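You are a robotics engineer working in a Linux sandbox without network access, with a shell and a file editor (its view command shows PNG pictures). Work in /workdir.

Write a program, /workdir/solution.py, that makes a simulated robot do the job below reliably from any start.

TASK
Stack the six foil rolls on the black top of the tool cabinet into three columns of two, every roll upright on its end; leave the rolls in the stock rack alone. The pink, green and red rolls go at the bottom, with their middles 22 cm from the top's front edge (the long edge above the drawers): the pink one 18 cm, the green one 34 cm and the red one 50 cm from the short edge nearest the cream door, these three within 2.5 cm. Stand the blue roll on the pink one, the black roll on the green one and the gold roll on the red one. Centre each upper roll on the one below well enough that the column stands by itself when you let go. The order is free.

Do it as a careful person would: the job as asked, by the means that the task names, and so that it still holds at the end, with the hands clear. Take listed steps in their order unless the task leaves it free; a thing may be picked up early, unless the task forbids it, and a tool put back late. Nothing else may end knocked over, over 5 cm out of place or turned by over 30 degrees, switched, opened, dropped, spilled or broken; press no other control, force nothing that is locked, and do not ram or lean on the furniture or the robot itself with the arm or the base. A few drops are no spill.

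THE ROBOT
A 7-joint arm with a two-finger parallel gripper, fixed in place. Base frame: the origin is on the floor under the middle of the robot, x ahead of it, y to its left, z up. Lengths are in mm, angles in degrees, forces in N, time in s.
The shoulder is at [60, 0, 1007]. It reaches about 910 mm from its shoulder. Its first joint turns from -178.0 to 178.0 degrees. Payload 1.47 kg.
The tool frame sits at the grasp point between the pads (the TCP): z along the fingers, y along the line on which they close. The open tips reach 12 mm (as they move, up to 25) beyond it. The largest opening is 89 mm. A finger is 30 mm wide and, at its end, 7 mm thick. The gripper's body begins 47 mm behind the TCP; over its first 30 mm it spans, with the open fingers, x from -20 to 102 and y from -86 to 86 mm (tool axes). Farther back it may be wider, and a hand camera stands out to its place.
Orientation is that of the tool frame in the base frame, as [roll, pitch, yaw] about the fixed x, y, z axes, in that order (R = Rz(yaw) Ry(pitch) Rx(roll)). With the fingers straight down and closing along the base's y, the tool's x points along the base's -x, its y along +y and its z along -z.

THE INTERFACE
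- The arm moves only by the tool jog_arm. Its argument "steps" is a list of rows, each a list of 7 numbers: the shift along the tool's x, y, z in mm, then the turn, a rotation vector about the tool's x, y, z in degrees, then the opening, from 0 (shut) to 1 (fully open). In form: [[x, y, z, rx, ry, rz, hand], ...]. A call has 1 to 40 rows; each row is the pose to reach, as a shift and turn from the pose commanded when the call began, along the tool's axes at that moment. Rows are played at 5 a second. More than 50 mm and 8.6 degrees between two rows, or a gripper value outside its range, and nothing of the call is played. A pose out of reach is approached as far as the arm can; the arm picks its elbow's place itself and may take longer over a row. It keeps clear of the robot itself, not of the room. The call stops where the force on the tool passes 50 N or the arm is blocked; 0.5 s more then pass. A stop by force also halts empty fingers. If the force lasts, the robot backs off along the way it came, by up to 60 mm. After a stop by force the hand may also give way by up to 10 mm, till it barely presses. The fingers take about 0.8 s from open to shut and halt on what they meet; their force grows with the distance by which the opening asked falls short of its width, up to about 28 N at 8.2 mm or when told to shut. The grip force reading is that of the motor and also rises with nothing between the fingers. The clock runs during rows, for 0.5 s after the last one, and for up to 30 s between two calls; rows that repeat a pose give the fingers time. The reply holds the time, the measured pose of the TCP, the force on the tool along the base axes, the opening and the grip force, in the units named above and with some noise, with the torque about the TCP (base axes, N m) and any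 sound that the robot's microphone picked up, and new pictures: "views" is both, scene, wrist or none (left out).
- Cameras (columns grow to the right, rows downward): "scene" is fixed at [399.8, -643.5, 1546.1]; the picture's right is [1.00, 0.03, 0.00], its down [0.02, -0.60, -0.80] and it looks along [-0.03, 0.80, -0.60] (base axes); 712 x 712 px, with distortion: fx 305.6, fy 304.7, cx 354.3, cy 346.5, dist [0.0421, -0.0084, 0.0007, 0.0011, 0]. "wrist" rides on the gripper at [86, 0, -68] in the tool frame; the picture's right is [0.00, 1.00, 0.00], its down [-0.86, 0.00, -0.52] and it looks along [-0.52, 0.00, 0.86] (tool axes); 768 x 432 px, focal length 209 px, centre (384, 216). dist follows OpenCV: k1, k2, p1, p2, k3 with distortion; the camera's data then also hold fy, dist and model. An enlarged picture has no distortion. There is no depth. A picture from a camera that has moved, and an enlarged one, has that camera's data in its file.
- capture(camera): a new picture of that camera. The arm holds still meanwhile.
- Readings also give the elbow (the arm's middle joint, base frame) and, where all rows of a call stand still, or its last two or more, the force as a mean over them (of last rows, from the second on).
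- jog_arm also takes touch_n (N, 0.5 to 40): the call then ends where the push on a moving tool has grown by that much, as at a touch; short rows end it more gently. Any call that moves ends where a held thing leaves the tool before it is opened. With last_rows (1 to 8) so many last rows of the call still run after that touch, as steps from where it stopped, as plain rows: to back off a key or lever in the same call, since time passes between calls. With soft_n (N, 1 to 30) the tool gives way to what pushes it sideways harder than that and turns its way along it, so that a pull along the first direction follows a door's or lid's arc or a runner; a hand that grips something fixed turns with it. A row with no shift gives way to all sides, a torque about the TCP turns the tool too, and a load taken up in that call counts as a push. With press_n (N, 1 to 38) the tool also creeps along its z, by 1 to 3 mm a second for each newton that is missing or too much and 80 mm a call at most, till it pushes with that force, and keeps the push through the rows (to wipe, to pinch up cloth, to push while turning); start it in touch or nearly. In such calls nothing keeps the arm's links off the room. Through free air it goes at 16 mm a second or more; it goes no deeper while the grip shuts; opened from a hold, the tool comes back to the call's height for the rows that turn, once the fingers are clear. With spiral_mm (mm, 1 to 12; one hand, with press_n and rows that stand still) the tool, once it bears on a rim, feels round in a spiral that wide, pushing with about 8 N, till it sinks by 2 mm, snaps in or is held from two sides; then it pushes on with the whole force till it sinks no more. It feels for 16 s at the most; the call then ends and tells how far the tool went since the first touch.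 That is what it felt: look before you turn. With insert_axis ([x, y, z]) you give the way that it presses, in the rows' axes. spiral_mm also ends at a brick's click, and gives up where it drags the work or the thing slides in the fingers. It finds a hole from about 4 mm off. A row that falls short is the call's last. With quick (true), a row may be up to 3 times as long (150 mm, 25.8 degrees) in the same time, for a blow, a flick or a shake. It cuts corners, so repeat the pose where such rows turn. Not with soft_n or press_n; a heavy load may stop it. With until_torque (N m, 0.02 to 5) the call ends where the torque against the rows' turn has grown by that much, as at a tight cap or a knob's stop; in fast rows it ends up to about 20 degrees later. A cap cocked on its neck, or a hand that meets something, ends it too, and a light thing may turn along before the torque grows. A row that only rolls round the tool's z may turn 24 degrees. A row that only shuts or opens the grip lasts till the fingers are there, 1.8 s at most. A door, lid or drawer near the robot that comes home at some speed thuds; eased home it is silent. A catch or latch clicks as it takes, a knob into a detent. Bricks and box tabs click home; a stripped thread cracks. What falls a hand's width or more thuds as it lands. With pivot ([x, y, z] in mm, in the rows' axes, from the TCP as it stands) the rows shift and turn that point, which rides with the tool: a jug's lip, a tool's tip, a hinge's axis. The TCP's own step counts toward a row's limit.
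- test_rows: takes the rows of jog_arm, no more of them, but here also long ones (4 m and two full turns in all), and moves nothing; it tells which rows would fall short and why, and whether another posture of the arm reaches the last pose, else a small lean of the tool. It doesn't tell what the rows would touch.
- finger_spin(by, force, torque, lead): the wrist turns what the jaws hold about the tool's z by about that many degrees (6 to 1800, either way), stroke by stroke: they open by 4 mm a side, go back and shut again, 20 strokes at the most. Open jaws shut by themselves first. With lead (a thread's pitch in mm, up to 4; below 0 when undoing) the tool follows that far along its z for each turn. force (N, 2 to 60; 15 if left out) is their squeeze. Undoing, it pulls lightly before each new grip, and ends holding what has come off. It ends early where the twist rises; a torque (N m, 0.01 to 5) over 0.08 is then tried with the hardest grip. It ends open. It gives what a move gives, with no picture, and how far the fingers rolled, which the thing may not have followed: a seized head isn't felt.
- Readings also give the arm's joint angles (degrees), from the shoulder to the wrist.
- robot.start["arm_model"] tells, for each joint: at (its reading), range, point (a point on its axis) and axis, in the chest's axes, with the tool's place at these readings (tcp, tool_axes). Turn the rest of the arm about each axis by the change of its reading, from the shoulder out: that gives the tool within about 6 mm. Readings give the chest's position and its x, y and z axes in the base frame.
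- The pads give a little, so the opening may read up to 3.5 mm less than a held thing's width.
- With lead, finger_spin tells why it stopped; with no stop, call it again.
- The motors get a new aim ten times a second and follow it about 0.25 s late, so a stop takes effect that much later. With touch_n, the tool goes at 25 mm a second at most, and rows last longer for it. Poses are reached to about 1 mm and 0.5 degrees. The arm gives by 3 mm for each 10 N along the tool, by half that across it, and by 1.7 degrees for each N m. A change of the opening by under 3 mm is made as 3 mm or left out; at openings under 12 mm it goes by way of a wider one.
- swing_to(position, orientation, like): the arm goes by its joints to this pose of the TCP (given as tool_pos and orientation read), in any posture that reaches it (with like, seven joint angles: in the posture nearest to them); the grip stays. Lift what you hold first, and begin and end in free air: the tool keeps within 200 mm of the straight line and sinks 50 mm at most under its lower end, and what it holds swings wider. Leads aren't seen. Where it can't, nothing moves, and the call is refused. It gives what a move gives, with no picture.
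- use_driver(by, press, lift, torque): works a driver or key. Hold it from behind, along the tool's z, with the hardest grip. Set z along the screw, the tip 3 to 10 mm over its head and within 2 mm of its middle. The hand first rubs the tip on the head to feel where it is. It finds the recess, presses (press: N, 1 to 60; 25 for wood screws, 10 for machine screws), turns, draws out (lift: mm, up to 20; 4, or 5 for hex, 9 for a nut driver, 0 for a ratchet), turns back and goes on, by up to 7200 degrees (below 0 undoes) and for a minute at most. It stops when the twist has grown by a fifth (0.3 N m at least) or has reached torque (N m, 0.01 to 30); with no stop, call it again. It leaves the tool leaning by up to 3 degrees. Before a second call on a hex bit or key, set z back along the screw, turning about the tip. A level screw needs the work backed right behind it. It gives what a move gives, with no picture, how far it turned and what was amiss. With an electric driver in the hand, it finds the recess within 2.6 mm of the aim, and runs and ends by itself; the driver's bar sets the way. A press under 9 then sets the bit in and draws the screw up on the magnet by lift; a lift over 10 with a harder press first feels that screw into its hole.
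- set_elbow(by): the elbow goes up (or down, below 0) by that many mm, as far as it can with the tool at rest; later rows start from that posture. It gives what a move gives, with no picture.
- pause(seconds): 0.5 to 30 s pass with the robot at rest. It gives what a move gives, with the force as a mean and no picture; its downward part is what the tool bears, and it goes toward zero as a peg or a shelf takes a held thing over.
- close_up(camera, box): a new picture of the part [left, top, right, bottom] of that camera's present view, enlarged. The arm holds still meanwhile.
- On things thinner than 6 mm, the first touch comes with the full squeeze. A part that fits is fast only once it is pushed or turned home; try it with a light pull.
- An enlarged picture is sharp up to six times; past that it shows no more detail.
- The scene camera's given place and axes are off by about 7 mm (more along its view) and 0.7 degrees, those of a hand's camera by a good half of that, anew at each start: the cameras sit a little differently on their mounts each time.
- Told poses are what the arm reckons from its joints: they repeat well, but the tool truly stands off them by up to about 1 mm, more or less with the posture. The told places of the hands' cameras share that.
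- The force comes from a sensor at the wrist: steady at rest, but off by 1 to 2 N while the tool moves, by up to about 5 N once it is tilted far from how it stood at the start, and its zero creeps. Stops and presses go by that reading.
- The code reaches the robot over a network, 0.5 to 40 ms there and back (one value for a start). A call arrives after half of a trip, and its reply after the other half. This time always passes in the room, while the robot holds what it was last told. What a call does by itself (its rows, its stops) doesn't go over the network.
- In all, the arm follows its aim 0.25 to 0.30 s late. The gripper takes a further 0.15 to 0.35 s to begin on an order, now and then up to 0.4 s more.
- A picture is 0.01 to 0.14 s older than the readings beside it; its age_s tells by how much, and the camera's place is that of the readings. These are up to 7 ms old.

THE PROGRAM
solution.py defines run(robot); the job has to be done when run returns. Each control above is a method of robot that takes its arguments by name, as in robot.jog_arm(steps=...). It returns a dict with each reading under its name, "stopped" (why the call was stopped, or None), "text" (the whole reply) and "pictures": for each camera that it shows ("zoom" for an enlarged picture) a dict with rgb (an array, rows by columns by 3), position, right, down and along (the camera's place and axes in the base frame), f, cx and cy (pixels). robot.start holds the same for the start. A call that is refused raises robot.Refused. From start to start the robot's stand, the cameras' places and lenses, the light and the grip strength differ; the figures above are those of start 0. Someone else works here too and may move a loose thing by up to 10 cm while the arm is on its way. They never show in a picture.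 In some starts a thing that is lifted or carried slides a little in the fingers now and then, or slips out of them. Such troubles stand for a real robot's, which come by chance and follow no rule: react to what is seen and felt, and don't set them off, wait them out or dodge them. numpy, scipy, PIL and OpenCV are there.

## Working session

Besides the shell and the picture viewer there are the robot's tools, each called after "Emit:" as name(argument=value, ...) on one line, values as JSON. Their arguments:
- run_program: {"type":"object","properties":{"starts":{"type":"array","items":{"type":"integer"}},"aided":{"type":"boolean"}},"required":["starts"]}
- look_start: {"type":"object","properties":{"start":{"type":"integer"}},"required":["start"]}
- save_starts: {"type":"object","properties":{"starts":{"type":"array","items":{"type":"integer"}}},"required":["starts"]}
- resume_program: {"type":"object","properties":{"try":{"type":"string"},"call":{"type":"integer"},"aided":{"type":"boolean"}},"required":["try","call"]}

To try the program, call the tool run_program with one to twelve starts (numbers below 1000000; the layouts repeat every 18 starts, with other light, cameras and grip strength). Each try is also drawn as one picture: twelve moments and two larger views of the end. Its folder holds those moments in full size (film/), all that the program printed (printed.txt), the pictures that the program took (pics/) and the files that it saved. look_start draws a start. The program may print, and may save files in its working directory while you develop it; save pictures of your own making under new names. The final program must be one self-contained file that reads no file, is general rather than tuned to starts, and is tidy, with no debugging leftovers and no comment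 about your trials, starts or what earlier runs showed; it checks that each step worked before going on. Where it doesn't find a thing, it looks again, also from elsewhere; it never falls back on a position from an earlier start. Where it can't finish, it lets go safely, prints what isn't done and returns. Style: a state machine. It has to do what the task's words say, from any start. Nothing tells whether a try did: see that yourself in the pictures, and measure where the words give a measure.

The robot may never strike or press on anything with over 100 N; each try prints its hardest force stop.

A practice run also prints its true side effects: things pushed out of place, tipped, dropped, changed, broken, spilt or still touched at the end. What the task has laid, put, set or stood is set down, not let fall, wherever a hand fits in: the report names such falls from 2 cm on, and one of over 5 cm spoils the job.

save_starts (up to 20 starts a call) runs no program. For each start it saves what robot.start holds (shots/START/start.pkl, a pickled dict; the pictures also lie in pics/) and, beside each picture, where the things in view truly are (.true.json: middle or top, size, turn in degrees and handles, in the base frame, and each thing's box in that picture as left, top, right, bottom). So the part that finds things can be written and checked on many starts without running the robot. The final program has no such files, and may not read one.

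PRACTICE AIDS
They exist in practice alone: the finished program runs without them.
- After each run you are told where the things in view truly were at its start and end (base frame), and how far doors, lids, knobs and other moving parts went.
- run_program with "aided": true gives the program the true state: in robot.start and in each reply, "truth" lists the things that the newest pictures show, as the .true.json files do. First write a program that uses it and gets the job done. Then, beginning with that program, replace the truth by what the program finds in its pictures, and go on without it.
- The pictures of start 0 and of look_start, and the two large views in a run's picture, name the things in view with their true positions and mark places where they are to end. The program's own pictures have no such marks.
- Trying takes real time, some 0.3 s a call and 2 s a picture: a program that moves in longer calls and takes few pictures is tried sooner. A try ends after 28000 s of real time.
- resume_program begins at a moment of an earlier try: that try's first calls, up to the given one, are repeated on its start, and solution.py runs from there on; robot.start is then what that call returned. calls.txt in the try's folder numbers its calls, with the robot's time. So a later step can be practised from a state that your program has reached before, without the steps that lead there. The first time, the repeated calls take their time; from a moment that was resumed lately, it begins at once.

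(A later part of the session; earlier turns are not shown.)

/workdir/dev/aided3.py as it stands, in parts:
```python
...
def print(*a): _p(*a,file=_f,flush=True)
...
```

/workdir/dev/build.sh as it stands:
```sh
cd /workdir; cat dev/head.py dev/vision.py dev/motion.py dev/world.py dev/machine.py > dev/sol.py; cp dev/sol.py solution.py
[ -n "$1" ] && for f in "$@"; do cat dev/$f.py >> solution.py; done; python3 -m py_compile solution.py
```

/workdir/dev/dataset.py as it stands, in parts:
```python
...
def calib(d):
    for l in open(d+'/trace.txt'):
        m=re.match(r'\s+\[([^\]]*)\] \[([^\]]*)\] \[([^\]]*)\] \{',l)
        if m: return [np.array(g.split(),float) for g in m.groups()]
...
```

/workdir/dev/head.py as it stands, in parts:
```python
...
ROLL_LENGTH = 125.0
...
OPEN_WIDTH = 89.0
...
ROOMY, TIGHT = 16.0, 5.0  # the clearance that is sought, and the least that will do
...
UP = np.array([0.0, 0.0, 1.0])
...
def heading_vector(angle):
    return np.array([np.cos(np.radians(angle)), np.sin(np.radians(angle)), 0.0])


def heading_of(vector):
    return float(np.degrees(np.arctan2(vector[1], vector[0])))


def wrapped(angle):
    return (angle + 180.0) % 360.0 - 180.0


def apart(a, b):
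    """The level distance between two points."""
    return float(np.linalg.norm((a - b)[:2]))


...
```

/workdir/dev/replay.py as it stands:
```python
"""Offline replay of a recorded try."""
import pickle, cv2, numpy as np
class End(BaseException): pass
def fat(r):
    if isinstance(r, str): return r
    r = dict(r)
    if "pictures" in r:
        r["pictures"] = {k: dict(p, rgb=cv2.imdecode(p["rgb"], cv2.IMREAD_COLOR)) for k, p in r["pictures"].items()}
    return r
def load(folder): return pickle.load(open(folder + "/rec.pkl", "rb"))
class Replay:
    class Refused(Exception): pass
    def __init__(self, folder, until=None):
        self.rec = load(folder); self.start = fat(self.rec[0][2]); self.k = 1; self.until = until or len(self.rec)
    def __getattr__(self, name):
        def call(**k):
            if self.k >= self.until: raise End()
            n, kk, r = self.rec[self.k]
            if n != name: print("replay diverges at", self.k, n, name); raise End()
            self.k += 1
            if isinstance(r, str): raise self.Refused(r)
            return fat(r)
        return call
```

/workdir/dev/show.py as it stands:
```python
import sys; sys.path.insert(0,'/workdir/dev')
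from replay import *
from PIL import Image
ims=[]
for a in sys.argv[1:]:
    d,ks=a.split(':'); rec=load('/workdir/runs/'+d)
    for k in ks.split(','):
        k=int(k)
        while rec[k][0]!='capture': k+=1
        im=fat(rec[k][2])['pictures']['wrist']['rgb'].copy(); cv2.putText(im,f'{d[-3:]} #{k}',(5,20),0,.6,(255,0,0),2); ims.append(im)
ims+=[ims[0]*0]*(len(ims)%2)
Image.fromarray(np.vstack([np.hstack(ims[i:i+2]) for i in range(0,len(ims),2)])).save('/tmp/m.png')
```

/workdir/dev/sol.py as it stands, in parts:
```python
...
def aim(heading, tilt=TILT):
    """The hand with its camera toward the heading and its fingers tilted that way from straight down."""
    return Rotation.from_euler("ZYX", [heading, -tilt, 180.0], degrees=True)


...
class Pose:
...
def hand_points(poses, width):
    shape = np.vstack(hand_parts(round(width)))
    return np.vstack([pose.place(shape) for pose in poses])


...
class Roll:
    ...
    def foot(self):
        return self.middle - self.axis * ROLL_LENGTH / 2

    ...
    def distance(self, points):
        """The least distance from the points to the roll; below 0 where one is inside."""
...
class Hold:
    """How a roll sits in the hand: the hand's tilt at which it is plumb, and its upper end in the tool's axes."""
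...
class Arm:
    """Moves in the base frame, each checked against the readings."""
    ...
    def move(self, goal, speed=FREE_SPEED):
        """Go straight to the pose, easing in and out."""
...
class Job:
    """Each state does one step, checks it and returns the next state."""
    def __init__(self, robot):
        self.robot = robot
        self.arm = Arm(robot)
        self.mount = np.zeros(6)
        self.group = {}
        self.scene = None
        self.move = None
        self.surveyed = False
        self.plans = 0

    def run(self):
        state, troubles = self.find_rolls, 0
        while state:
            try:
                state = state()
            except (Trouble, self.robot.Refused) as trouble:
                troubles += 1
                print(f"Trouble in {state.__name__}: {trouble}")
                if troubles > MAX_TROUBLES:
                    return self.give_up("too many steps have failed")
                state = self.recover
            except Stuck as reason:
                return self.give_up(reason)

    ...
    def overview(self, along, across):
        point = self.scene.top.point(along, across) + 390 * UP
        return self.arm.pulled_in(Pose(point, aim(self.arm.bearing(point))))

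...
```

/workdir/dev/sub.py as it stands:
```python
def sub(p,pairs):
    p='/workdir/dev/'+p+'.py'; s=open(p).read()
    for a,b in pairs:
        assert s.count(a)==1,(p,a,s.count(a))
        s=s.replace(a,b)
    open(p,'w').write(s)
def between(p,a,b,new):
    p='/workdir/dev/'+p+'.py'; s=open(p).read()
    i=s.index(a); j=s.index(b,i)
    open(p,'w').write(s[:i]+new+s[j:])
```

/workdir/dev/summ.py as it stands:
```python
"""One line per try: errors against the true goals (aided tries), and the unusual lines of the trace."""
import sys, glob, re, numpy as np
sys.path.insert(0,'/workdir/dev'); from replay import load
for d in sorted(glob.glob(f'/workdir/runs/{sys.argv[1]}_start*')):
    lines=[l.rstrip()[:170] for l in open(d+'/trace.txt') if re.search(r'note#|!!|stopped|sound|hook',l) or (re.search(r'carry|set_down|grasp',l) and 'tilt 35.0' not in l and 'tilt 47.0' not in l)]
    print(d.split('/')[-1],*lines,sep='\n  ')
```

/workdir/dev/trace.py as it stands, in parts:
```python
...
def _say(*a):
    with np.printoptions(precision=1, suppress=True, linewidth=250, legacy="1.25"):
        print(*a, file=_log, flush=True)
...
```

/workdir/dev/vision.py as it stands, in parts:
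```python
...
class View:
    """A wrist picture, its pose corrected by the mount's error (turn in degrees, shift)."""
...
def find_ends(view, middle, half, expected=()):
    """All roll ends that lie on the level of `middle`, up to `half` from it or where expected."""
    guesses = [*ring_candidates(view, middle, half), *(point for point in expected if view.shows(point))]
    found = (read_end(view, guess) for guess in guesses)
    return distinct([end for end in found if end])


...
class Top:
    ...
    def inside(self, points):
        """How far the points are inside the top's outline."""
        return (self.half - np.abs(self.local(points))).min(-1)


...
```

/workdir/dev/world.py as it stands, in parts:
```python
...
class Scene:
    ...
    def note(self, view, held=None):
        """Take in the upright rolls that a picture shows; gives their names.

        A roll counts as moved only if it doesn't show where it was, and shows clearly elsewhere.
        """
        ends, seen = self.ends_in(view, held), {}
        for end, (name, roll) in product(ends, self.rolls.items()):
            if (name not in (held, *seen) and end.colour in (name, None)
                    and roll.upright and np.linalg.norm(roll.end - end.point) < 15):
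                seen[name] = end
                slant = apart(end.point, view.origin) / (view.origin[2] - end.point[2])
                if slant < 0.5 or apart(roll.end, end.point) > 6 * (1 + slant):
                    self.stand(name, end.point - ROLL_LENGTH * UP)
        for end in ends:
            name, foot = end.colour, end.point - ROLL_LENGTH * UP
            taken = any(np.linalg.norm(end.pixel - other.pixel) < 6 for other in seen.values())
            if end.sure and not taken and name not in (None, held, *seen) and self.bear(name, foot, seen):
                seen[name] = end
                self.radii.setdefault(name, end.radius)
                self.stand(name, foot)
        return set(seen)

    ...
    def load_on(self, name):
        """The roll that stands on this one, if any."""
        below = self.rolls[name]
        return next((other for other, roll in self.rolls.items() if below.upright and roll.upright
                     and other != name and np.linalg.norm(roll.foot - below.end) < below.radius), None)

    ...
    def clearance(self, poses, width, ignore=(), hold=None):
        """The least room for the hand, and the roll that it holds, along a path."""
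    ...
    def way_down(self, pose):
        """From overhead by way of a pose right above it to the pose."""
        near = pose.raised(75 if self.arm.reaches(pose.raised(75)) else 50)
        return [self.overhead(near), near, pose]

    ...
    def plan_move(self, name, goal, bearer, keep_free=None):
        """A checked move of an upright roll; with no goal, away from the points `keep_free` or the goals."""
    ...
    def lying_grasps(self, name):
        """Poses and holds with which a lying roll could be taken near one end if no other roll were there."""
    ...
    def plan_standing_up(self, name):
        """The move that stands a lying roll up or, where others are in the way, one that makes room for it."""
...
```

```bash
cd /workdir && cat > /tmp/a4.py <<'EOF'
import sys,glob,re; sys.path.insert(0,'/workdir/dev')
from replay import *
for p in sys.argv[1:]:
  for d in sorted(glob.glob(f'/workdir/runs/{p}_start*')):
    L=[l for l in open(d+'/trace.txt') if re.match(r'#\d+ stand_up',l)]
    if not L: continue
    rec=load(d)
    for l in L:
        k=int(l.split()[0][1:]); m=re.search(r'w ([\d.]+) (\w+) (tilt \S+ depth \S+ \[.*?\])',l); name=m.group(2)
        T=[([t['tilt'] for t in rec[j][2].get('truth') or [] if t.get('name')==name+' foil roll'] or [None])[0] for j in range(k-6,min(k+7,len(rec))) if not isinstance(rec[j][2],str)]
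        print(d[-12:],k,name,m.group(1),m.group(3),T,'grip',rec[k-1][2].get('grip_force'))
EOF
python3 /tmp/a4.py 011 012; cat dev/lyingtest.py /tmp/lt.sh
```

```text
011_start120 120 black 50.8 tilt -45.0 depth 27.3 [-22.2   0.  -16.5] [90, 90, 90, 131, 179, 179, 179, 180, None, None, None, None, None] grip 26.3
011_start121 169 blue 57.1 tilt -45.0 depth 24.3 [-20.   -0.  -14.4] [90, 90, 90, 49, 1, 1, 0, 0, 0, 0, 0, 0, 0] grip 27.9
011_start122 151 gold 52.4 tilt -45.0 depth 25.8 [-21.1   0.  -15.4] [90, 90, 90, 48, 0, 1, 1, 0, 0, 0, 0, 0, 0] grip 28.3
011_start124 117 black 48.9 tilt -45.0 depth 26.8 [-21.8   0.  -16.1] [90, 90, 90, 90, 180, 179, 179, 179, None, None, None, None, None] grip 27.5
012_start125 126 black 48.8 tilt -35.0 depth 27.3 [-26.7  -3.6 -14.6] [91, 91, 91, 132, 179, 178, 179, 179, 180, 180, 180, 180, 180] grip 27.5
012_start128 222 gold 50.4 tilt -65.0 depth 30.0 [-32.9  -3.6  -0.4] [70, 60, 60, 28, 28, 28, 28, 28, 90, 90, 90, 90, 90] grip 26.1
012_start128 251 gold 50.4 tilt -45.0 depth 25.8 [-21.1   0.  -15.4] [90, 90, 90, 52, 0, 0, 0, 0, 0, 0, 0, 0, 0] grip 27.6
012_start129 299 black 48.9 tilt -45.0 depth 27.1 [-22.    0.  -16.3] [90, 81, 81, 40, 9, 9, 9, 9, 0, 0, 0, 0, 0] grip 27.2
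012_start130 155 blue 56.3 tilt -45.0 depth 23.8 [-19.7   0.  -14. ] [90, 90, 90, 90, 0, 1, 1, 0, 0, 0, 0, 0, 0] grip 27.8
012_start131 172 blue 55.9 tilt -45.0 depth 23.8 [-26.7   0.   -6.9] [90, 108, 108, 108, 162, 162, 162, 162, 180, 180, 180, 180, 180] grip 25.6
import sys; sys.path.insert(0,'/workdir/dev')
from plantest import *
arm.can_follow=lambda poses: True
def case(seed):
    rng=np.random.default_rng(seed); sc=fresh(CS[seed%4]); stage=rng.choice(6,p=[.1,.1,.1,.23,.23,.24])
    for _ in range(stage): step(sc)
    name,goal,bearer=sc.wanted_moves()[0]; r=sc.rolls[name].radius; foot=sc.rolls[name].foot
    while True:
        p=foot+rng.uniform(0,1)**2*(at_height(goal,960)-foot); phi=rng.uniform(0,360)
        roll=Roll(p+rng.uniform(50,150)*heading_vector(phi)+r*UP,heading_vector(phi+rng.normal(0,25)),r)
        if sc.top.inside(roll.surface()).min()>6 and all(o.distance(roll.surface())>2 for n,o in sc.rolls.items() if n!=name): break
    sc.rolls[name]=roll
    return sc,name,stage
if __name__=='__main__':
    fails=0;worst=0;counts=Counter()
    for seed in range(int(sys.argv[1]),int(sys.argv[2])):
        sc,name,stage=case(seed); roll=sc.rolls[name]; seq=[]; t0=time.time()
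        for k in range(20):
            t=time.time(); m=None
            for n,goal,bearer in sc.wanted_moves():
                m=sc.plan_move(n,goal,bearer) if sc.rolls[n].upright else sc.plan_standing_up(n)
                if m: sc.stand(m.name,m.goal); sc.tries[m.name]+=1; seq.append(m.name); break
            worst=max(worst,time.time()-t)
            if not m or time.time()-t>15: break
        if len(seq)+stage>14 or time.time()-t0>15: print('slow',seed,name,'%.0f s'%(time.time()-t0),seq,flush=True)
        counts[int(len(seq)+stage)]+=1
        if sc.undone():
            fails+=1
            print(seed,name,sc.top.local(roll.middle),'r %.0f off %.0f gap %.0f'%(apart(roll.middle,arm.shoulder),abs((heading_of(roll.axis)-arm.bearing(roll.middle)+90)%180-90),min(o.distance(roll.surface()) for n,o in sc.rolls.items() if n!=name)),len(seq),end=' | ')
    print('\nfails',fails,sorted(counts.items()),'worst cpu %.1f'%worst)
cd /workdir; (OMP_NUM_THREADS=1 timeout 280 python3 dev/lyingtest.py 0 150 > /tmp/p1.txt &  OMP_NUM_THREADS=1 timeout 280 python3 dev/lyingtest.py 150 300 > /tmp/p2.txt; wait); cat /tmp/p1.txt /tmp/p2.txt | cut -c1-1500
```

```bash
cd /workdir && cat > /tmp/e2.py <<'EOF'
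from sub import *
between('world','    def lying_grasps(self, name):','    def plan_standing_up(','''    def lying_grasps(self, name):
        """Poses and holds with which a lying roll could be taken if no other roll were there.

        Holds near its middle come first, since there its weight doesn't turn it in the fingers.
        """
        roll = self.rolls[name]
        bearing = self.arm.bearing(roll.middle)
        axes = sorted((roll.axis, -roll.axis), key=lambda axis: -axis @ heading_vector(bearing))
        for skew, lean, (tilt, depth), axis in product((0, 20, -20), (0, 15, -15, 28, -28),
                                                       ((40, 55), (33, 47), (55, 34), (25, 39)), axes):
            heading = heading_of(axis) + skew
            if abs(wrapped(heading - bearing)) > 125:
                continue
            turn = Rotation.from_rotvec(lean * heading_vector(heading), degrees=True) * aim(heading, tilt)
            for rise in (4.0, 7.0, 10.0, 14.0):
                grasp = Pose(roll.middle + (depth - ROLL_LENGTH / 2) * axis + rise * UP, turn)
                if (roll.distance(hand_points([grasp], OPEN_WIDTH)) > 1.5
                        and self.clearance(self.way_down(grasp), OPEN_WIDTH, self.rolls) > TIGHT):
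                    end = aim(0, tilt - 90).inv().apply(depth * UP) - turn.inv().apply(rise * UP)
                    yield grasp, Hold(tilt - 90, end, roll.radius)
                    break

''')
EOF
PYTHONPATH=dev python3 /tmp/e2.py && sh dev/build.sh && sh /tmp/lt.sh
```

```text
43 gold [-198.   78.] r 660 off 85 gap 28 9 | 80 gold [-222.   65.] r 759 off 86 gap 36 1 | 
fails 2 [(5, 1), (7, 88), (8, 11), (9, 46), (10, 1), (11, 2), (13, 1)] worst cpu 2.8

fails 0 [(7, 96), (8, 6), (9, 40), (11, 6), (12, 1), (13, 1)] worst cpu 4.7
```

```bash
cd /workdir && sh dev/build.sh trace drop
```

```text
(no output)
```

Emit:
run_program(starts=[132,133,134,135,136,137,138,139], aided=true)

```text
start 132: the program ran to its end; ended at 294 s after 205 calls; force stops 0; side effects: none; picture: runs/013_start132/film.png
truly, at the start (base frame, mm): pink foil roll middle [537.0, 212.0, 1022.0], turned 45.0 degrees; tool cabinet top top [472.0, 472.0, 960.0], turned -45.0 degrees; blue foil roll middle [651.0, 254.0, 1022.0], turned 45.0 degrees; green foil roll middle [417.0, 318.0, 1022.0], turned 45.0 degrees; black foil roll middle [318.0, 417.0, 1022.0], turned 45.0 degrees; red foil roll middle [212.0, 537.0, 1022.0], turned 45.0 degrees; gold foil roll middle [255.0, 650.0, 1022.0], turned 45.0 degrees
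truly, at the end (base frame, mm): pink foil roll middle [581.0, 355.0, 1022.0], turned 55.0 degrees; blue foil roll middle [582.0, 356.0, 1147.0], turned 36.0 degrees; green foil roll middle [467.0, 468.0, 1022.0], turned 52.0 degrees; black foil roll middle [467.0, 467.0, 1147.0], turned 34.0 degrees; red foil roll middle [354.0, 581.0, 1022.0], turned 34.0 degrees; gold foil roll middle [355.0, 581.0, 1147.0], turned 54.0 degrees
truly, parts that move: top tool cabinet drawer slides from 0 (shut) to 375 (open) mm: 0 at the start, 0 to 0 on the way, 0 at the end; second tool cabinet drawer slides from 0 (shut) to 375 (open) mm: 0 at the start, 0 to 0 on the way, 0 at the end; third tool cabinet drawer slides from 0 (shut) to 375 (open) mm: 0 at the start, 0 to 0 on the way, 0 at the end
Trouble in carry: the roll has left the tool
The black roll lies on its side.
Done: the three columns stand, and the hand is clear.

start 133: the program ran to its end; ended at 252 s after 184 calls; force stops 0; side effects: none; picture: runs/013_start133/film.png
truly, at the start (base frame, mm): pink foil roll middle [608.0, 71.0, 1022.0], turned 45.0 degrees; tool cabinet top top [543.0, 331.0, 960.0], turned -45.0 degrees; blue foil roll middle [721.0, 113.0, 1022.0], turned 45.0 degrees; green foil roll middle [488.0, 177.0, 1022.0], turned 45.0 degrees; black foil roll middle [389.0, 276.0, 1022.0], turned 45.0 degrees; red foil roll middle [283.0, 396.0, 1022.0], turned 45.0 degrees; gold foil roll middle [325.0, 509.0, 1022.0], turned 45.0 degrees
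truly, at the end (base frame, mm): pink foil roll middle [654.0, 213.0, 1022.0], turned 58.0 degrees; tool cabinet top top [543.0, 331.0, 960.0], turned -45.0 degrees; blue foil roll middle [655.0, 213.0, 1147.0], turned 25.0 degrees; green foil roll middle [541.0, 326.0, 1022.0], turned 57.0 degrees; black foil roll middle [541.0, 326.0, 1147.0], turned 39.0 degrees; red foil roll middle [427.0, 439.0, 1022.0], turned 35.0 degrees; gold foil roll middle [427.0, 439.0, 1147.0], turned 62.0 degrees
truly, parts that move: top tool cabinet drawer slides from 0 (shut) to 375 (open) mm: 0 at the start, 0 to 0 on the way, 0 at the end; second tool cabinet drawer slides from 0 (shut) to 375 (open) mm: 0 at the start, 0 to 0 on the way, 0 at the end; third tool cabinet drawer slides from 0 (shut) to 375 (open) mm: 0 at the start, 0 to 0 on the way, 0 at the end
Trouble in carry: the roll has left the tool
Done: the three columns stand, and the hand is clear.

start 134: the program ran to its end; ended at 242 s after 183 calls; force stops 0; side effects: none; picture: runs/013_start134/film.png
truly, at the start (base frame, mm): pink foil roll middle [502.0, 247.0, 1022.0], turned 45.0 degrees; tool cabinet top top [437.0, 508.0, 960.0], turned -45.0 degrees; blue foil roll middle [615.0, 290.0, 1022.0], turned 45.0 degrees; green foil roll middle [382.0, 354.0, 1022.0], turned 45.0 degrees; black foil roll middle [283.0, 453.0, 1022.0], turned 45.0 degrees; red foil roll middle [177.0, 573.0, 1022.0], turned 45.0 degrees; gold foil roll middle [219.0, 686.0, 1022.0], turned 45.0 degrees
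truly, at the end (base frame, mm): pink foil roll middle [546.0, 389.0, 1022.0], turned 54.0 degrees; blue foil roll middle [546.0, 389.0, 1147.0], turned 60.0 degrees; green foil roll middle [433.0, 504.0, 1022.0], turned 51.0 degrees; black foil roll middle [432.0, 504.0, 1147.0], turned 35.0 degrees; red foil roll middle [319.0, 617.0, 1022.0], turned 30.0 degrees; gold foil roll middle [320.0, 618.0, 1147.0], turned 65.0 degrees
truly, parts that move: top tool cabinet drawer slides from 0 (shut) to 375 (open) mm: 0 at the start, 0 to 0 on the way, 0 at the end
Trouble in carry: the roll has left the tool
Done: the three columns stand, and the hand is clear.

start 135: the program ran to its end; ended at 227 s after 166 calls; force stops 0; side effects: stock foil on the floor; stock foil was dropped, not set down; picture: runs/013_start135/film.png
truly, at the start (base frame, mm): pink foil roll middle [502.0, 177.0, 1022.0], turned 45.0 degrees; tool cabinet top top [437.0, 437.0, 960.0], turned -45.0 degrees; blue foil roll middle [615.0, 219.0, 1022.0], turned 45.0 degrees; green foil roll middle [382.0, 283.0, 1022.0], turned 45.0 degrees; black foil roll middle [283.0, 382.0, 1022.0], turned 45.0 degrees; red foil roll middle [177.0, 502.0, 1022.0], turned 45.0 degrees; gold foil roll middle [219.0, 615.0, 1022.0], turned 45.0 degrees
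truly, at the end (base frame, mm): pink foil roll middle [548.0, 318.0, 1022.0], turned 56.0 degrees; tool cabinet top top [437.0, 437.0, 960.0], turned -45.0 degrees; blue foil roll middle [1295.0, -303.0, 29.0], turned -133.0 degrees; green foil roll middle [435.0, 431.0, 1022.0], turned 52.0 degrees; black foil roll middle [435.0, 430.0, 1147.0], turned 34.0 degrees; red foil roll middle [322.0, 545.0, 1022.0], turned 33.0 degrees; gold foil roll middle [321.0, 546.0, 1147.0], turned 73.0 degrees
truly, parts that move: top tool cabinet drawer slides from 0 (shut) to 375 (open) mm: 0 at the start, 0 to 0 on the way, 0 at the end
Trouble in carry: the roll has left the tool
The blue roll is not to be seen.
The blue roll is not to be seen.
Stopped, since no move is left that the arm can make. Not done: the blue roll is not centred on the pink one.

start 136: the program ran to its end; ended at 233 s after 175 calls; force stops 0; side effects: none; picture: runs/013_start136/film.png
truly, at the start (base frame, mm): pink foil roll middle [537.0, 212.0, 1022.0], turned 45.0 degrees; tool cabinet top top [472.0, 472.0, 960.0], turned -45.0 degrees; blue foil roll middle [651.0, 254.0, 1022.0], turned 45.0 degrees; green foil roll middle [417.0, 318.0, 1022.0], turned 45.0 degrees; black foil roll middle [318.0, 417.0, 1022.0], turned 45.0 degrees; red foil roll middle [212.0, 537.0, 1022.0], turned 45.0 degrees; gold foil roll middle [255.0, 650.0, 1022.0], turned 45.0 degrees
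truly, at the end (base frame, mm): pink foil roll middle [583.0, 354.0, 1022.0], turned 55.0 degrees; blue foil roll middle [585.0, 354.0, 1147.0], turned 36.0 degrees; green foil roll middle [470.0, 467.0, 1022.0], turned 56.0 degrees; black foil roll middle [470.0, 468.0, 1147.0], turned 35.0 degrees; red foil roll middle [357.0, 580.0, 1022.0], turned 34.0 degrees; gold foil roll middle [358.0, 580.0, 1147.0], turned 11.0 degrees
truly, parts that move: top tool cabinet drawer slides from 0 (shut) to 375 (open) mm: 0 at the start, 0 to 0 on the way, 0 at the end
Trouble in carry: the roll has left the tool
Done: the three columns stand, and the hand is clear.

start 137: the program ran to its end; ended at 362 s after 255 calls; force stops 0; side effects: none; picture: runs/013_start137/film.png
truly, at the start (base frame, mm): pink foil roll middle [608.0, 71.0, 1022.0], turned 45.0 degrees; tool cabinet top top [543.0, 331.0, 960.0], turned -45.0 degrees; blue foil roll middle [721.0, 113.0, 1022.0], turned 45.0 degrees; green foil roll middle [488.0, 177.0, 1022.0], turned 45.0 degrees; black foil roll middle [389.0, 276.0, 1022.0], turned 45.0 degrees; red foil roll middle [283.0, 396.0, 1022.0], turned 45.0 degrees; gold foil roll middle [325.0, 509.0, 1022.0], turned 45.0 degrees
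truly, at the end (base frame, mm): pink foil roll middle [655.0, 210.0, 1022.0], turned 58.0 degrees; tool cabinet top top [543.0, 331.0, 960.0], turned -45.0 degrees; blue foil roll middle [656.0, 210.0, 1147.0], turned 14.0 degrees; green foil roll middle [543.0, 325.0, 1022.0], turned 57.0 degrees; black foil roll middle [544.0, 325.0, 1147.0], turned 40.0 degrees; red foil roll middle [429.0, 438.0, 1022.0], turned 34.0 degrees; gold foil roll middle [430.0, 438.0, 1147.0], turned -14.0 degrees
truly, parts that move: top tool cabinet drawer slides from 0 (shut) to 375 (open) mm: 0 at the start, 0 to 0 on the way, 0 at the end; second tool cabinet drawer slides from 0 (shut) to 375 (open) mm: 0 at the start, 0 to 0 on the way, 0 at the end; third tool cabinet drawer slides from 0 (shut) to 375 (open) mm: 0 at the start, 0 to 0 on the way, 0 at the end; fourth tool cabinet drawer slides from 0 (shut) to 375 (open) mm: 0 at the start, 0 to 0 on the way, 0 at the end
Trouble in carry: the roll has left the tool
The gold roll lies on its side.
Done: the three columns stand, and the hand is clear.

start 138: the program ran to its end; ended at 355 s after 258 calls; force stops 0; side effects: none; picture: runs/013_start138/film.png
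truly, at the start (base frame, mm): pink foil roll middle [502.0, 177.0, 1022.0], turned 45.0 degrees; tool cabinet top top [437.0, 437.0, 960.0], turned -45.0 degrees; blue foil roll middle [615.0, 219.0, 1022.0], turned 45.0 degrees; green foil roll middle [382.0, 283.0, 1022.0], turned 45.0 degrees; black foil roll middle [283.0, 382.0, 1022.0], turned 45.0 degrees; red foil roll middle [177.0, 502.0, 1022.0], turned 45.0 degrees; gold foil roll middle [219.0, 615.0, 1022.0], turned 45.0 degrees
truly, at the end (base frame, mm): pink foil roll middle [547.0, 318.0, 1022.0], turned 56.0 degrees; blue foil roll middle [547.0, 318.0, 1147.0], turned 160.0 degrees; green foil roll middle [434.0, 431.0, 1022.0], turned 53.0 degrees; black foil roll middle [433.0, 431.0, 1147.0], turned 34.0 degrees; red foil roll middle [321.0, 543.0, 1022.0], turned 32.0 degrees; gold foil roll middle [320.0, 544.0, 1147.0], turned 53.0 degrees
truly, parts that move: top tool cabinet drawer slides from 0 (shut) to 375 (open) mm: 0 at the start, 0 to 0 on the way, 0 at the end
Trouble in carry: the roll has left the tool
The blue roll lies on its side.
Done: the three columns stand, and the hand is clear.

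start 139: the program ran to its end; ended at 401 s after 283 calls; force stops 0; side effects: none; picture: runs/013_start139/film.png
truly, at the start (base frame, mm): pink foil roll middle [537.0, 212.0, 1022.0], turned 45.0 degrees; tool cabinet top top [472.0, 472.0, 960.0], turned -45.0 degrees; blue foil roll middle [651.0, 254.0, 1022.0], turned 45.0 degrees; green foil roll middle [417.0, 318.0, 1022.0], turned 45.0 degrees; black foil roll middle [318.0, 417.0, 1022.0], turned 45.0 degrees; red foil roll middle [212.0, 537.0, 1022.0], turned 45.0 degrees; gold foil roll middle [255.0, 650.0, 1022.0], turned 45.0 degrees
truly, at the end (base frame, mm): pink foil roll middle [583.0, 354.0, 1022.0], turned 55.0 degrees; blue foil roll middle [584.0, 355.0, 1147.0], turned 36.0 degrees; green foil roll middle [471.0, 468.0, 1022.0], turned 42.0 degrees; black foil roll middle [472.0, 470.0, 1147.0], turned 64.0 degrees; red foil roll middle [358.0, 581.0, 1022.0], turned 33.0 degrees; gold foil roll middle [358.0, 582.0, 1147.0], turned 55.0 degrees
truly, parts that move: top tool cabinet drawer slides from 0 (shut) to 375 (open) mm: 0 at the start, 0 to 0 on the way, 0 at the end; second tool cabinet drawer slides from 0 (shut) to 375 (open) mm: 0 at the start, 0 to 0 on the way, 0 at the end; third tool cabinet drawer slides from 0 (shut) to 375 (open) mm: 0 at the start, 0 to 0 on the way, 0 at the end
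Trouble in carry: the roll has left the tool
The black roll lies on its side.
Done: the three columns stand, and the hand is clear.
```

```bash
cd /workdir && python3 /tmp/a4.py 013; python3 dev/summ.py 013 | cut -c1-190; python3 dev/events.py 013 | cut -c1-600
```

```text
013_start132 123 black 48.8 tilt -50.0 depth 55.0 [-46.6   0.  -30. ] [90, 90, 90, 131, 180, 180, 179, 180, 180, 180, 180, 180, 180] grip 21.2
013_start137 171 gold 52.1 tilt -50.0 depth 55.0 [-46.6   0.  -30. ] [90, 90, 90, 90, 179, 179, 179, 179, 180, 180, 180, 180, 180] grip 27.3
013_start138 173 blue 56.8 tilt -50.0 depth 55.0 [-48.6   0.  -27.7] [90, 90, 90, 50, 1, 1, 0, 1, 0, 0, 0, 0, 0] grip 27.0
013_start139 176 black 48.8 tilt -35.0 depth 34.0 [-22.8   0.  -25.6] [90, 90, 90, 90, 180, 180, 179, 180, None, None, None, None, None] grip 26.4
013_start132
  hook: dropped black [ 318.6  418.  1134.9] 0.0
    !! Trouble('the roll has left the tool')
  #130 set_down 194.7 cpu 0.0 [ 337.6  337.2 1309.8] w 88.8 black tilt -50.0 depth 55.0 [-46.6   0.  -30. ] h 64 [350.1 462.9 959.8]
013_start133
  hook: dropped gold [ 422.4  432.  1212.3] 51.3
    !! Trouble('the roll has left the tool')
       note#158 gold [ 422.4  319.1 1023.6] -> [ 417.3  308.8 1023.6] true [ 417.  309. 1022.]
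013_start134
  #82 carry 105.3 cpu 1.2 [ 544.8  388.1 1095.9] w 64.7 pink tilt 33.6 depth 19.3 [ 11.1  -0.2 -15.8] h -0 [545.8 388.5 960.8]
  #88 set_down 113.9 cpu 0.3 [ 545.3  387.8 1140.2] w 88.9 pink tilt 33.6 depth 19.4 [ 11.1   0.1 -15.9] h 0 [545.8 388.5 960.8]
  hook: dropped blue [ 614.3  289.3 1126.7] 0.0
    !! Trouble('the roll has left the tool')
       note#157 blue [ 614.7  288.7 1023.3] -> [ 622.1  278.3 1023.3] true [ 623.  279. 1022.]
013_start135
  hook: dropped blue [ 614.   218.  1146.9] 0.0
    !! Trouble('the roll has left the tool')
    !! Stuck('no move is left that the arm can make')
013_start136
  hook: dropped gold [ 253.9  651.4 1125.6] 0.0
    !! Trouble('the roll has left the tool')
       note#124 gold [ 254.   650.7 1023.1] -> [ 244.7  641.4 1023.1] true [ 246.  641. 1022.]
013_start137
  hook: dropped gold [ 369.5  413.7 1211.2] 0.0
    !! Trouble('the roll has left the tool')
  #178 set_down 261.2 cpu 0.0 [ 410.5  194.3 1311.3] w 88.3 gold tilt -50.0 depth 55.0 [-46.6   0.  -30. ] h -66 [423.  319.9 960.8]
013_start138
  hook: dropped blue [ 514.1  294.8 1212.2] 0.0
    !! Trouble('the roll has left the tool')
       note#155 red [ 320.6  543.7 1022.8] -> [ 332.3  536.8 1022.8] true [ 321.  543. 1022.]
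  #180 set_down 256.1 cpu 0.0 [ 302.2  302.4 1310.1] w 88.4 blue tilt -50.0 depth 55.0 [-48.6   0.  -27.7] h 49 [458.6 230.2 960.3]
       note#194 red [ 332.3  536.8 1022.8] -> [ 320.4  543.8 1022.8] true [ 321.  543. 1022.]
013_start139
  hook: dropped black [ 380.1  415.6 1209.4] 0.0
    !! Trouble('the roll has left the tool')
  #183 set_down 265.9 cpu 0.0 [ 340.8  338.4 1311.7] w 88.7 black tilt -35.0 depth 34.0 [-22.8   0.  -25.6] h 64 [353.1 464.2 961.5]
013_start132 F 5 #120 black slid 4 tilt 131; #121 black slid -3 tilt 180
013_start133 F 4 #150 gold slid 33 tilt 0
013_start134 F 5 #77 pink slid 5 tilt 1
013_start135 F 5 
013_start136 F 4 
013_start137 F 5 
013_start138 F 4 #171 blue slid -4 tilt 1
013_start139 F 4 #174 black slid 24 tilt 180; #216 green foil roll moved [313. -88.   0.]
```

```bash
cd /workdir && sed -n '/hook/,$p' runs/013_start139/trace.txt | grep -v '^    \[' | cut -c1-200 | grep -v ' plan ' | head -30; python3 dev/show.py 013_start138:155 013_start139:161; cat > /tmp/a5.py <<'EOF'
import sys; sys.path.insert(0,'/workdir/dev')
from dataset import *
d='/workdir/runs/013_start138'; rec=load(d); mount,middle,half=calib(d)
view=S.View(fat(rec[155][2])['pictures']['wrist'],mount)
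for e in S.find_ends(view,middle+125*S.UP,400,[np.array([320.6,543.7,middle[2]+125])]): print(e)
EOF
python3 /tmp/a5.py
```

```text
hook: dropped black [ 380.1  415.6 1209.4] 0.0
  !! Trouble('the roll has left the tool')
#98 carry 131.8 cpu 1.0 [ 380.1  415.6 1209.4] w 0.0 black tilt 35.0 depth 31.9 [ 17.9   0.  -26.4] h 1 [ 471.1  467.2 1086.5]
#100 recover 135.0 cpu 0.0 [ 379.9  415.5 1216. ] w 88.7 black tilt 35.0 depth 31.9 [ 17.9   0.  -26.4] h 1 [ 471.1  467.2 1086.5]
#108 survey 146.5 cpu 3.8 [ 434.5  429.1 1352.6] w 88.7
#112 approach_lying 153.4 cpu 4.1 [ 278.   492.6 1217.3] w 88.7 green tilt 35.0 depth 28.3 [ 16.3   0.  -23.2] h 0 [215.5 497.7 961.5]
#116 approach 161.0 cpu 0.5 [ 471.   468.  1133.6] w 88.7 green tilt 35.0 depth 28.3 [ 16.3   0.  -23.2] h 20 [215.5 497.7 961.5]
#122 grasp 169.1 cpu 0.3 [ 471.5  466.9 1088.4] w 58.3 green tilt 35.0 depth 28.1 [ 15.9   0.1 -23.2] h 20 [215.5 497.7 961.5]
#128 carry 176.1 cpu 1.3 [ 215.3  498.5 1088.7] w 58.3 green tilt 35.0 depth 27.9 [ 15.7   0.1 -23.1] h 20 [215.5 497.7 961.5]
#134 set_down 184.8 cpu 0.3 [ 215.5  498.4 1133.3] w 88.7 green tilt 35.0 depth 28.3 [ 16.1  -0.3 -23.3] h 20 [215.5 497.7 961.5]
#140 approach_lying 192.4 cpu 2.4 [ 254.   446.1 1216.5] w 88.7 green tilt 35.0 depth 28.3 [ 16.3   0.  -23.2] h -0 [159.  554.9 961.5]
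#144 approach 197.4 cpu 0.8 [ 215.8  499.6 1133.5] w 88.7 green tilt 35.0 depth 28.3 [ 16.3   0.  -23.2] h 0 [159.  554.9 961.5]
#150 grasp 205.4 cpu 0.4 [ 214.9  499.1 1088.5] w 60.0 green tilt 35.0 depth 28.0 [ 15.8   0.1 -23. ] h 0 [159.  554.9 961.5]
#155 carry 209.1 cpu 0.8 [ 159.2  554.6 1088.6] w 60.0 green tilt 35.0 depth 28.1 [ 16.   -0.2 -23. ] h 0 [159.  554.9 961.5]
#161 set_down 217.6 cpu 0.4 [ 159.2  554.1 1134. ] w 88.7 green tilt 35.0 depth 27.8 [ 15.6   0.1 -23. ] h -0 [159.  554.9 961.5]
#167 approach_lying 223.7 cpu 2.2 [ 296.2  454.2 1215.8] w 88.7 black tilt -35.0 depth 34.0 [-22.8   0.  -25.6] h 0 [353.1 464.2 961.5]
#176 stand_up 251.4 cpu 0.1 [ 349.5  464.6 1081.7] w 48.8 black tilt -35.0 depth 34.0 [-22.8   0.  -25.6] h 120 [353.1 464.2 961.5]
#183 set_down 265.9 cpu 0.0 [ 340.8  338.4 1311.7] w 88.7 black tilt -35.0 depth 34.0 [-22.8   0.  -25.6] h 64 [353.1 464.2 961.5]
#185 survey 269.5 cpu 0.7 [ 340.7  339.3 1351.7] w 88.7
#189 approach 275.4 cpu 0.8 [ 159.7  556.2 1133. ] w 88.7 green tilt 35.0 depth 28.3 [ 16.3   0.  -23.2] h 0 [471.5 466.4 961.5]
#195 grasp 283.8 cpu 0.4 [ 158.8  555.6 1088.3] w 60.0 green tilt 35.0 depth 28.1 [ 15.6  -0.1 -23.4] h -0 [471.5 466.4 961.5]
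#201 carry 291.9 cpu 1.5 [ 471.7  467.  1088.1] w 60.0 green tilt 35.0 depth 28.0 [ 15.4   0.4 -23.4] h -10 [471.5 466.4 961.5]
#207 set_down 300.7 cpu 0.4 [ 471.5  467.6 1132.7] w 88.7 green tilt 35.0 depth 28.2 [ 16.    0.2 -23.2] h -10 [471.5 466.4 961.5]
#213 approach 307.9 cpu 1.0 [ 356.6  463.9 1128.6] w 88.7 black tilt 35.0 depth 32.2 [ 18.5   0.  -26.4] h -0 [ 472.4  467.2 1086.5]
#219 grasp 316.1 cpu 0.5 [ 356.8  463.6 1084.3] w 48.8 black tilt 35.0 depth 31.9 [ 17.5   0.1 -26.6] h 0 [ 472.4  467.2 1086.5]
#226 carry 323.8 cpu 2.0 [ 473.1  468.5 1209. ] w 48.8 black tilt 35.0 depth 31.7 [ 17.3  -0.1 -26.5] h -0 [ 473.   467.7 1086.5]
#232 set_down 332.6 cpu 0.5 [ 473.3  468.3 1254.2] w 88.3 black tilt 35.0 depth 31.7 [ 17.5   0.  -26.4] h 0 [ 473.   467.7 1086.5]
#237 approach 339.2 cpu 0.5 [ 257.5  651.1 1129.7] w 88.3 gold tilt 35.0 depth 31.5 [ 18.1   0.  -25.8] h -20 [ 359.8  581.3 1086.5]
#243 grasp 347.4 cpu 0.3 [ 257.   650.1 1084.8] w 51.7 gold tilt 35.0 depth 31.4 [ 17.6   0.4 -26. ] h -20 [ 359.8  581.3 1086.5]
#250 carry 355.3 cpu 1.4 [ 359.7  581.4 1210.1] w 51.7 gold tilt 35.0 depth 31.4 [ 17.8   0.3 -25.9] h 0 [ 359.9  580.7 1086.5]
Sighting(colour='pink', point=array([ 547.24217397,  317.36274161, 1085.3       ]), pixel=array([355.12267684, 173.15846308]), height=np.float64(1073.3382960747776), stretch=np.float64(1.0044850976965094), radius=np.float64(35.0), quality=0.9895833333333334, sure=np.True_)
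```

View /tmp/m.png

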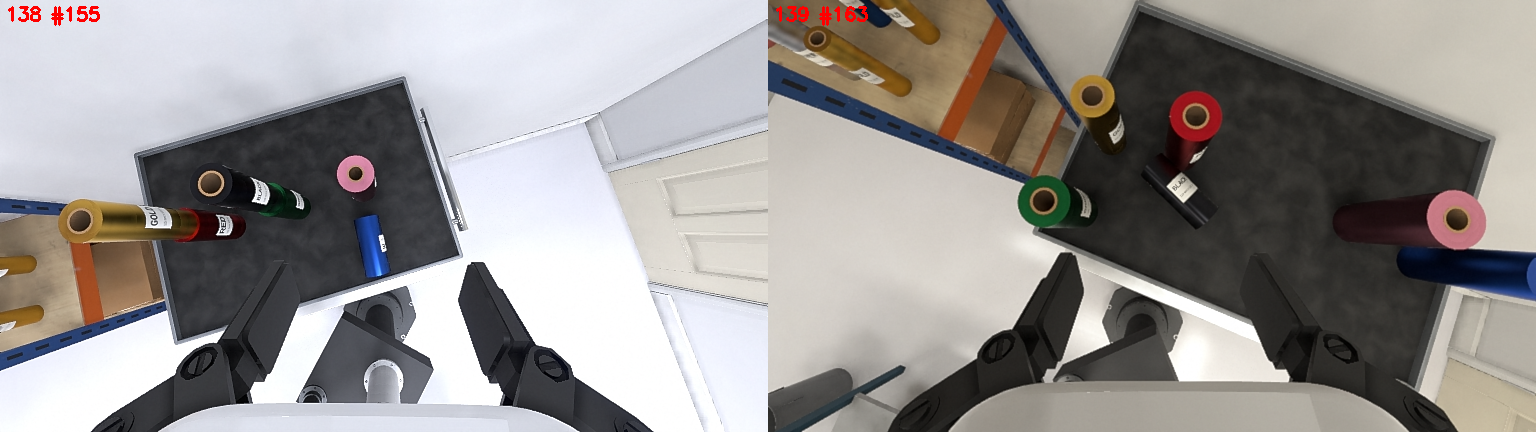

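```bash
cd /workdir && cat > /tmp/e3.py <<'EOF'
from sub import *
sub('world',[('''                if slant < 0.5 or apart(roll.end, end.point) > 6 * (1 + slant):
''','''                if end.sure and (slant < 0.5 or apart(roll.end, end.point) > 6 * (1 + slant)):
''')])
sub('machine',[('''            except (Trouble, self.robot.Refused) as trouble:
                troubles += 1''','''            except self.mishaps as trouble:
                troubles += 1'''),
('''            except (Trouble, self.robot.Refused) as trouble:
                print(f"Trouble while''','''            except self.mishaps as trouble:
                print(f"Trouble while'''),
('''        self.arm = Arm(robot)
''','''        self.mishaps = (Trouble, robot.Refused, ValueError, cv2.error)
        self.arm = Arm(robot)
''')])
EOF
PYTHONPATH=dev python3 /tmp/e3.py
cat > dev/shift.py <<'EOF'


# practice only: the arm moves a roll, and the program is made to forget it
_rng = np.random.default_rng(int(_t.time() * 1000) % 2**31)
_shift = {"left": int(_rng.choice([0, 0, 0, 1, 2, 3, 4, 5])), "done": False}
_plan0 = Job.plan
def _plan2(self):
    state = _plan0(self)
    if _shift["done"] or state != self.approach:
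        return state
    _shift["left"] -= 1
    if _shift["left"] >= 0:
        return state
    _shift["done"] = True
    scene, intended = self.scene, self.move
    free = [n for n, r in scene.rolls.items() if not scene.load_on(n) and r.foot[2] < scene.z + 20]
    for _ in range(60):
        name = intended.name if _rng.random() < .5 else str(_rng.choice(free))
        old = scene.rolls[name]
        goal = old.foot + _rng.uniform(40, 100) * heading_vector(_rng.uniform(0, 360))
        if scene.top.inside(goal) > 42 and all(apart(r.foot, goal) > r.radius + old.radius + 6 for n, r in scene.rolls.items() if n != name):
            self.move = scene.plan_move(name, goal, None)
            if self.move:
                break
    s = self.approach
    while s != self.plan:
        s = s()
    self.rise()
    _say("hook: moved", name, old.foot, "->", goal, "intended", intended.name, "gap", min(apart(r.foot, goal) - r.radius - old.radius for n, r in scene.rolls.items() if n != name))
    self.arm.move(self.overview(0, -190))
    scene.rolls[name] = old
    scene.tries[name] -= 1
    self.move = intended
    return self.approach
_plan2.__name__ = "plan"
Job.plan = _plan2
EOF
sh dev/build.sh trace shift
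```

```text
(no output)
```

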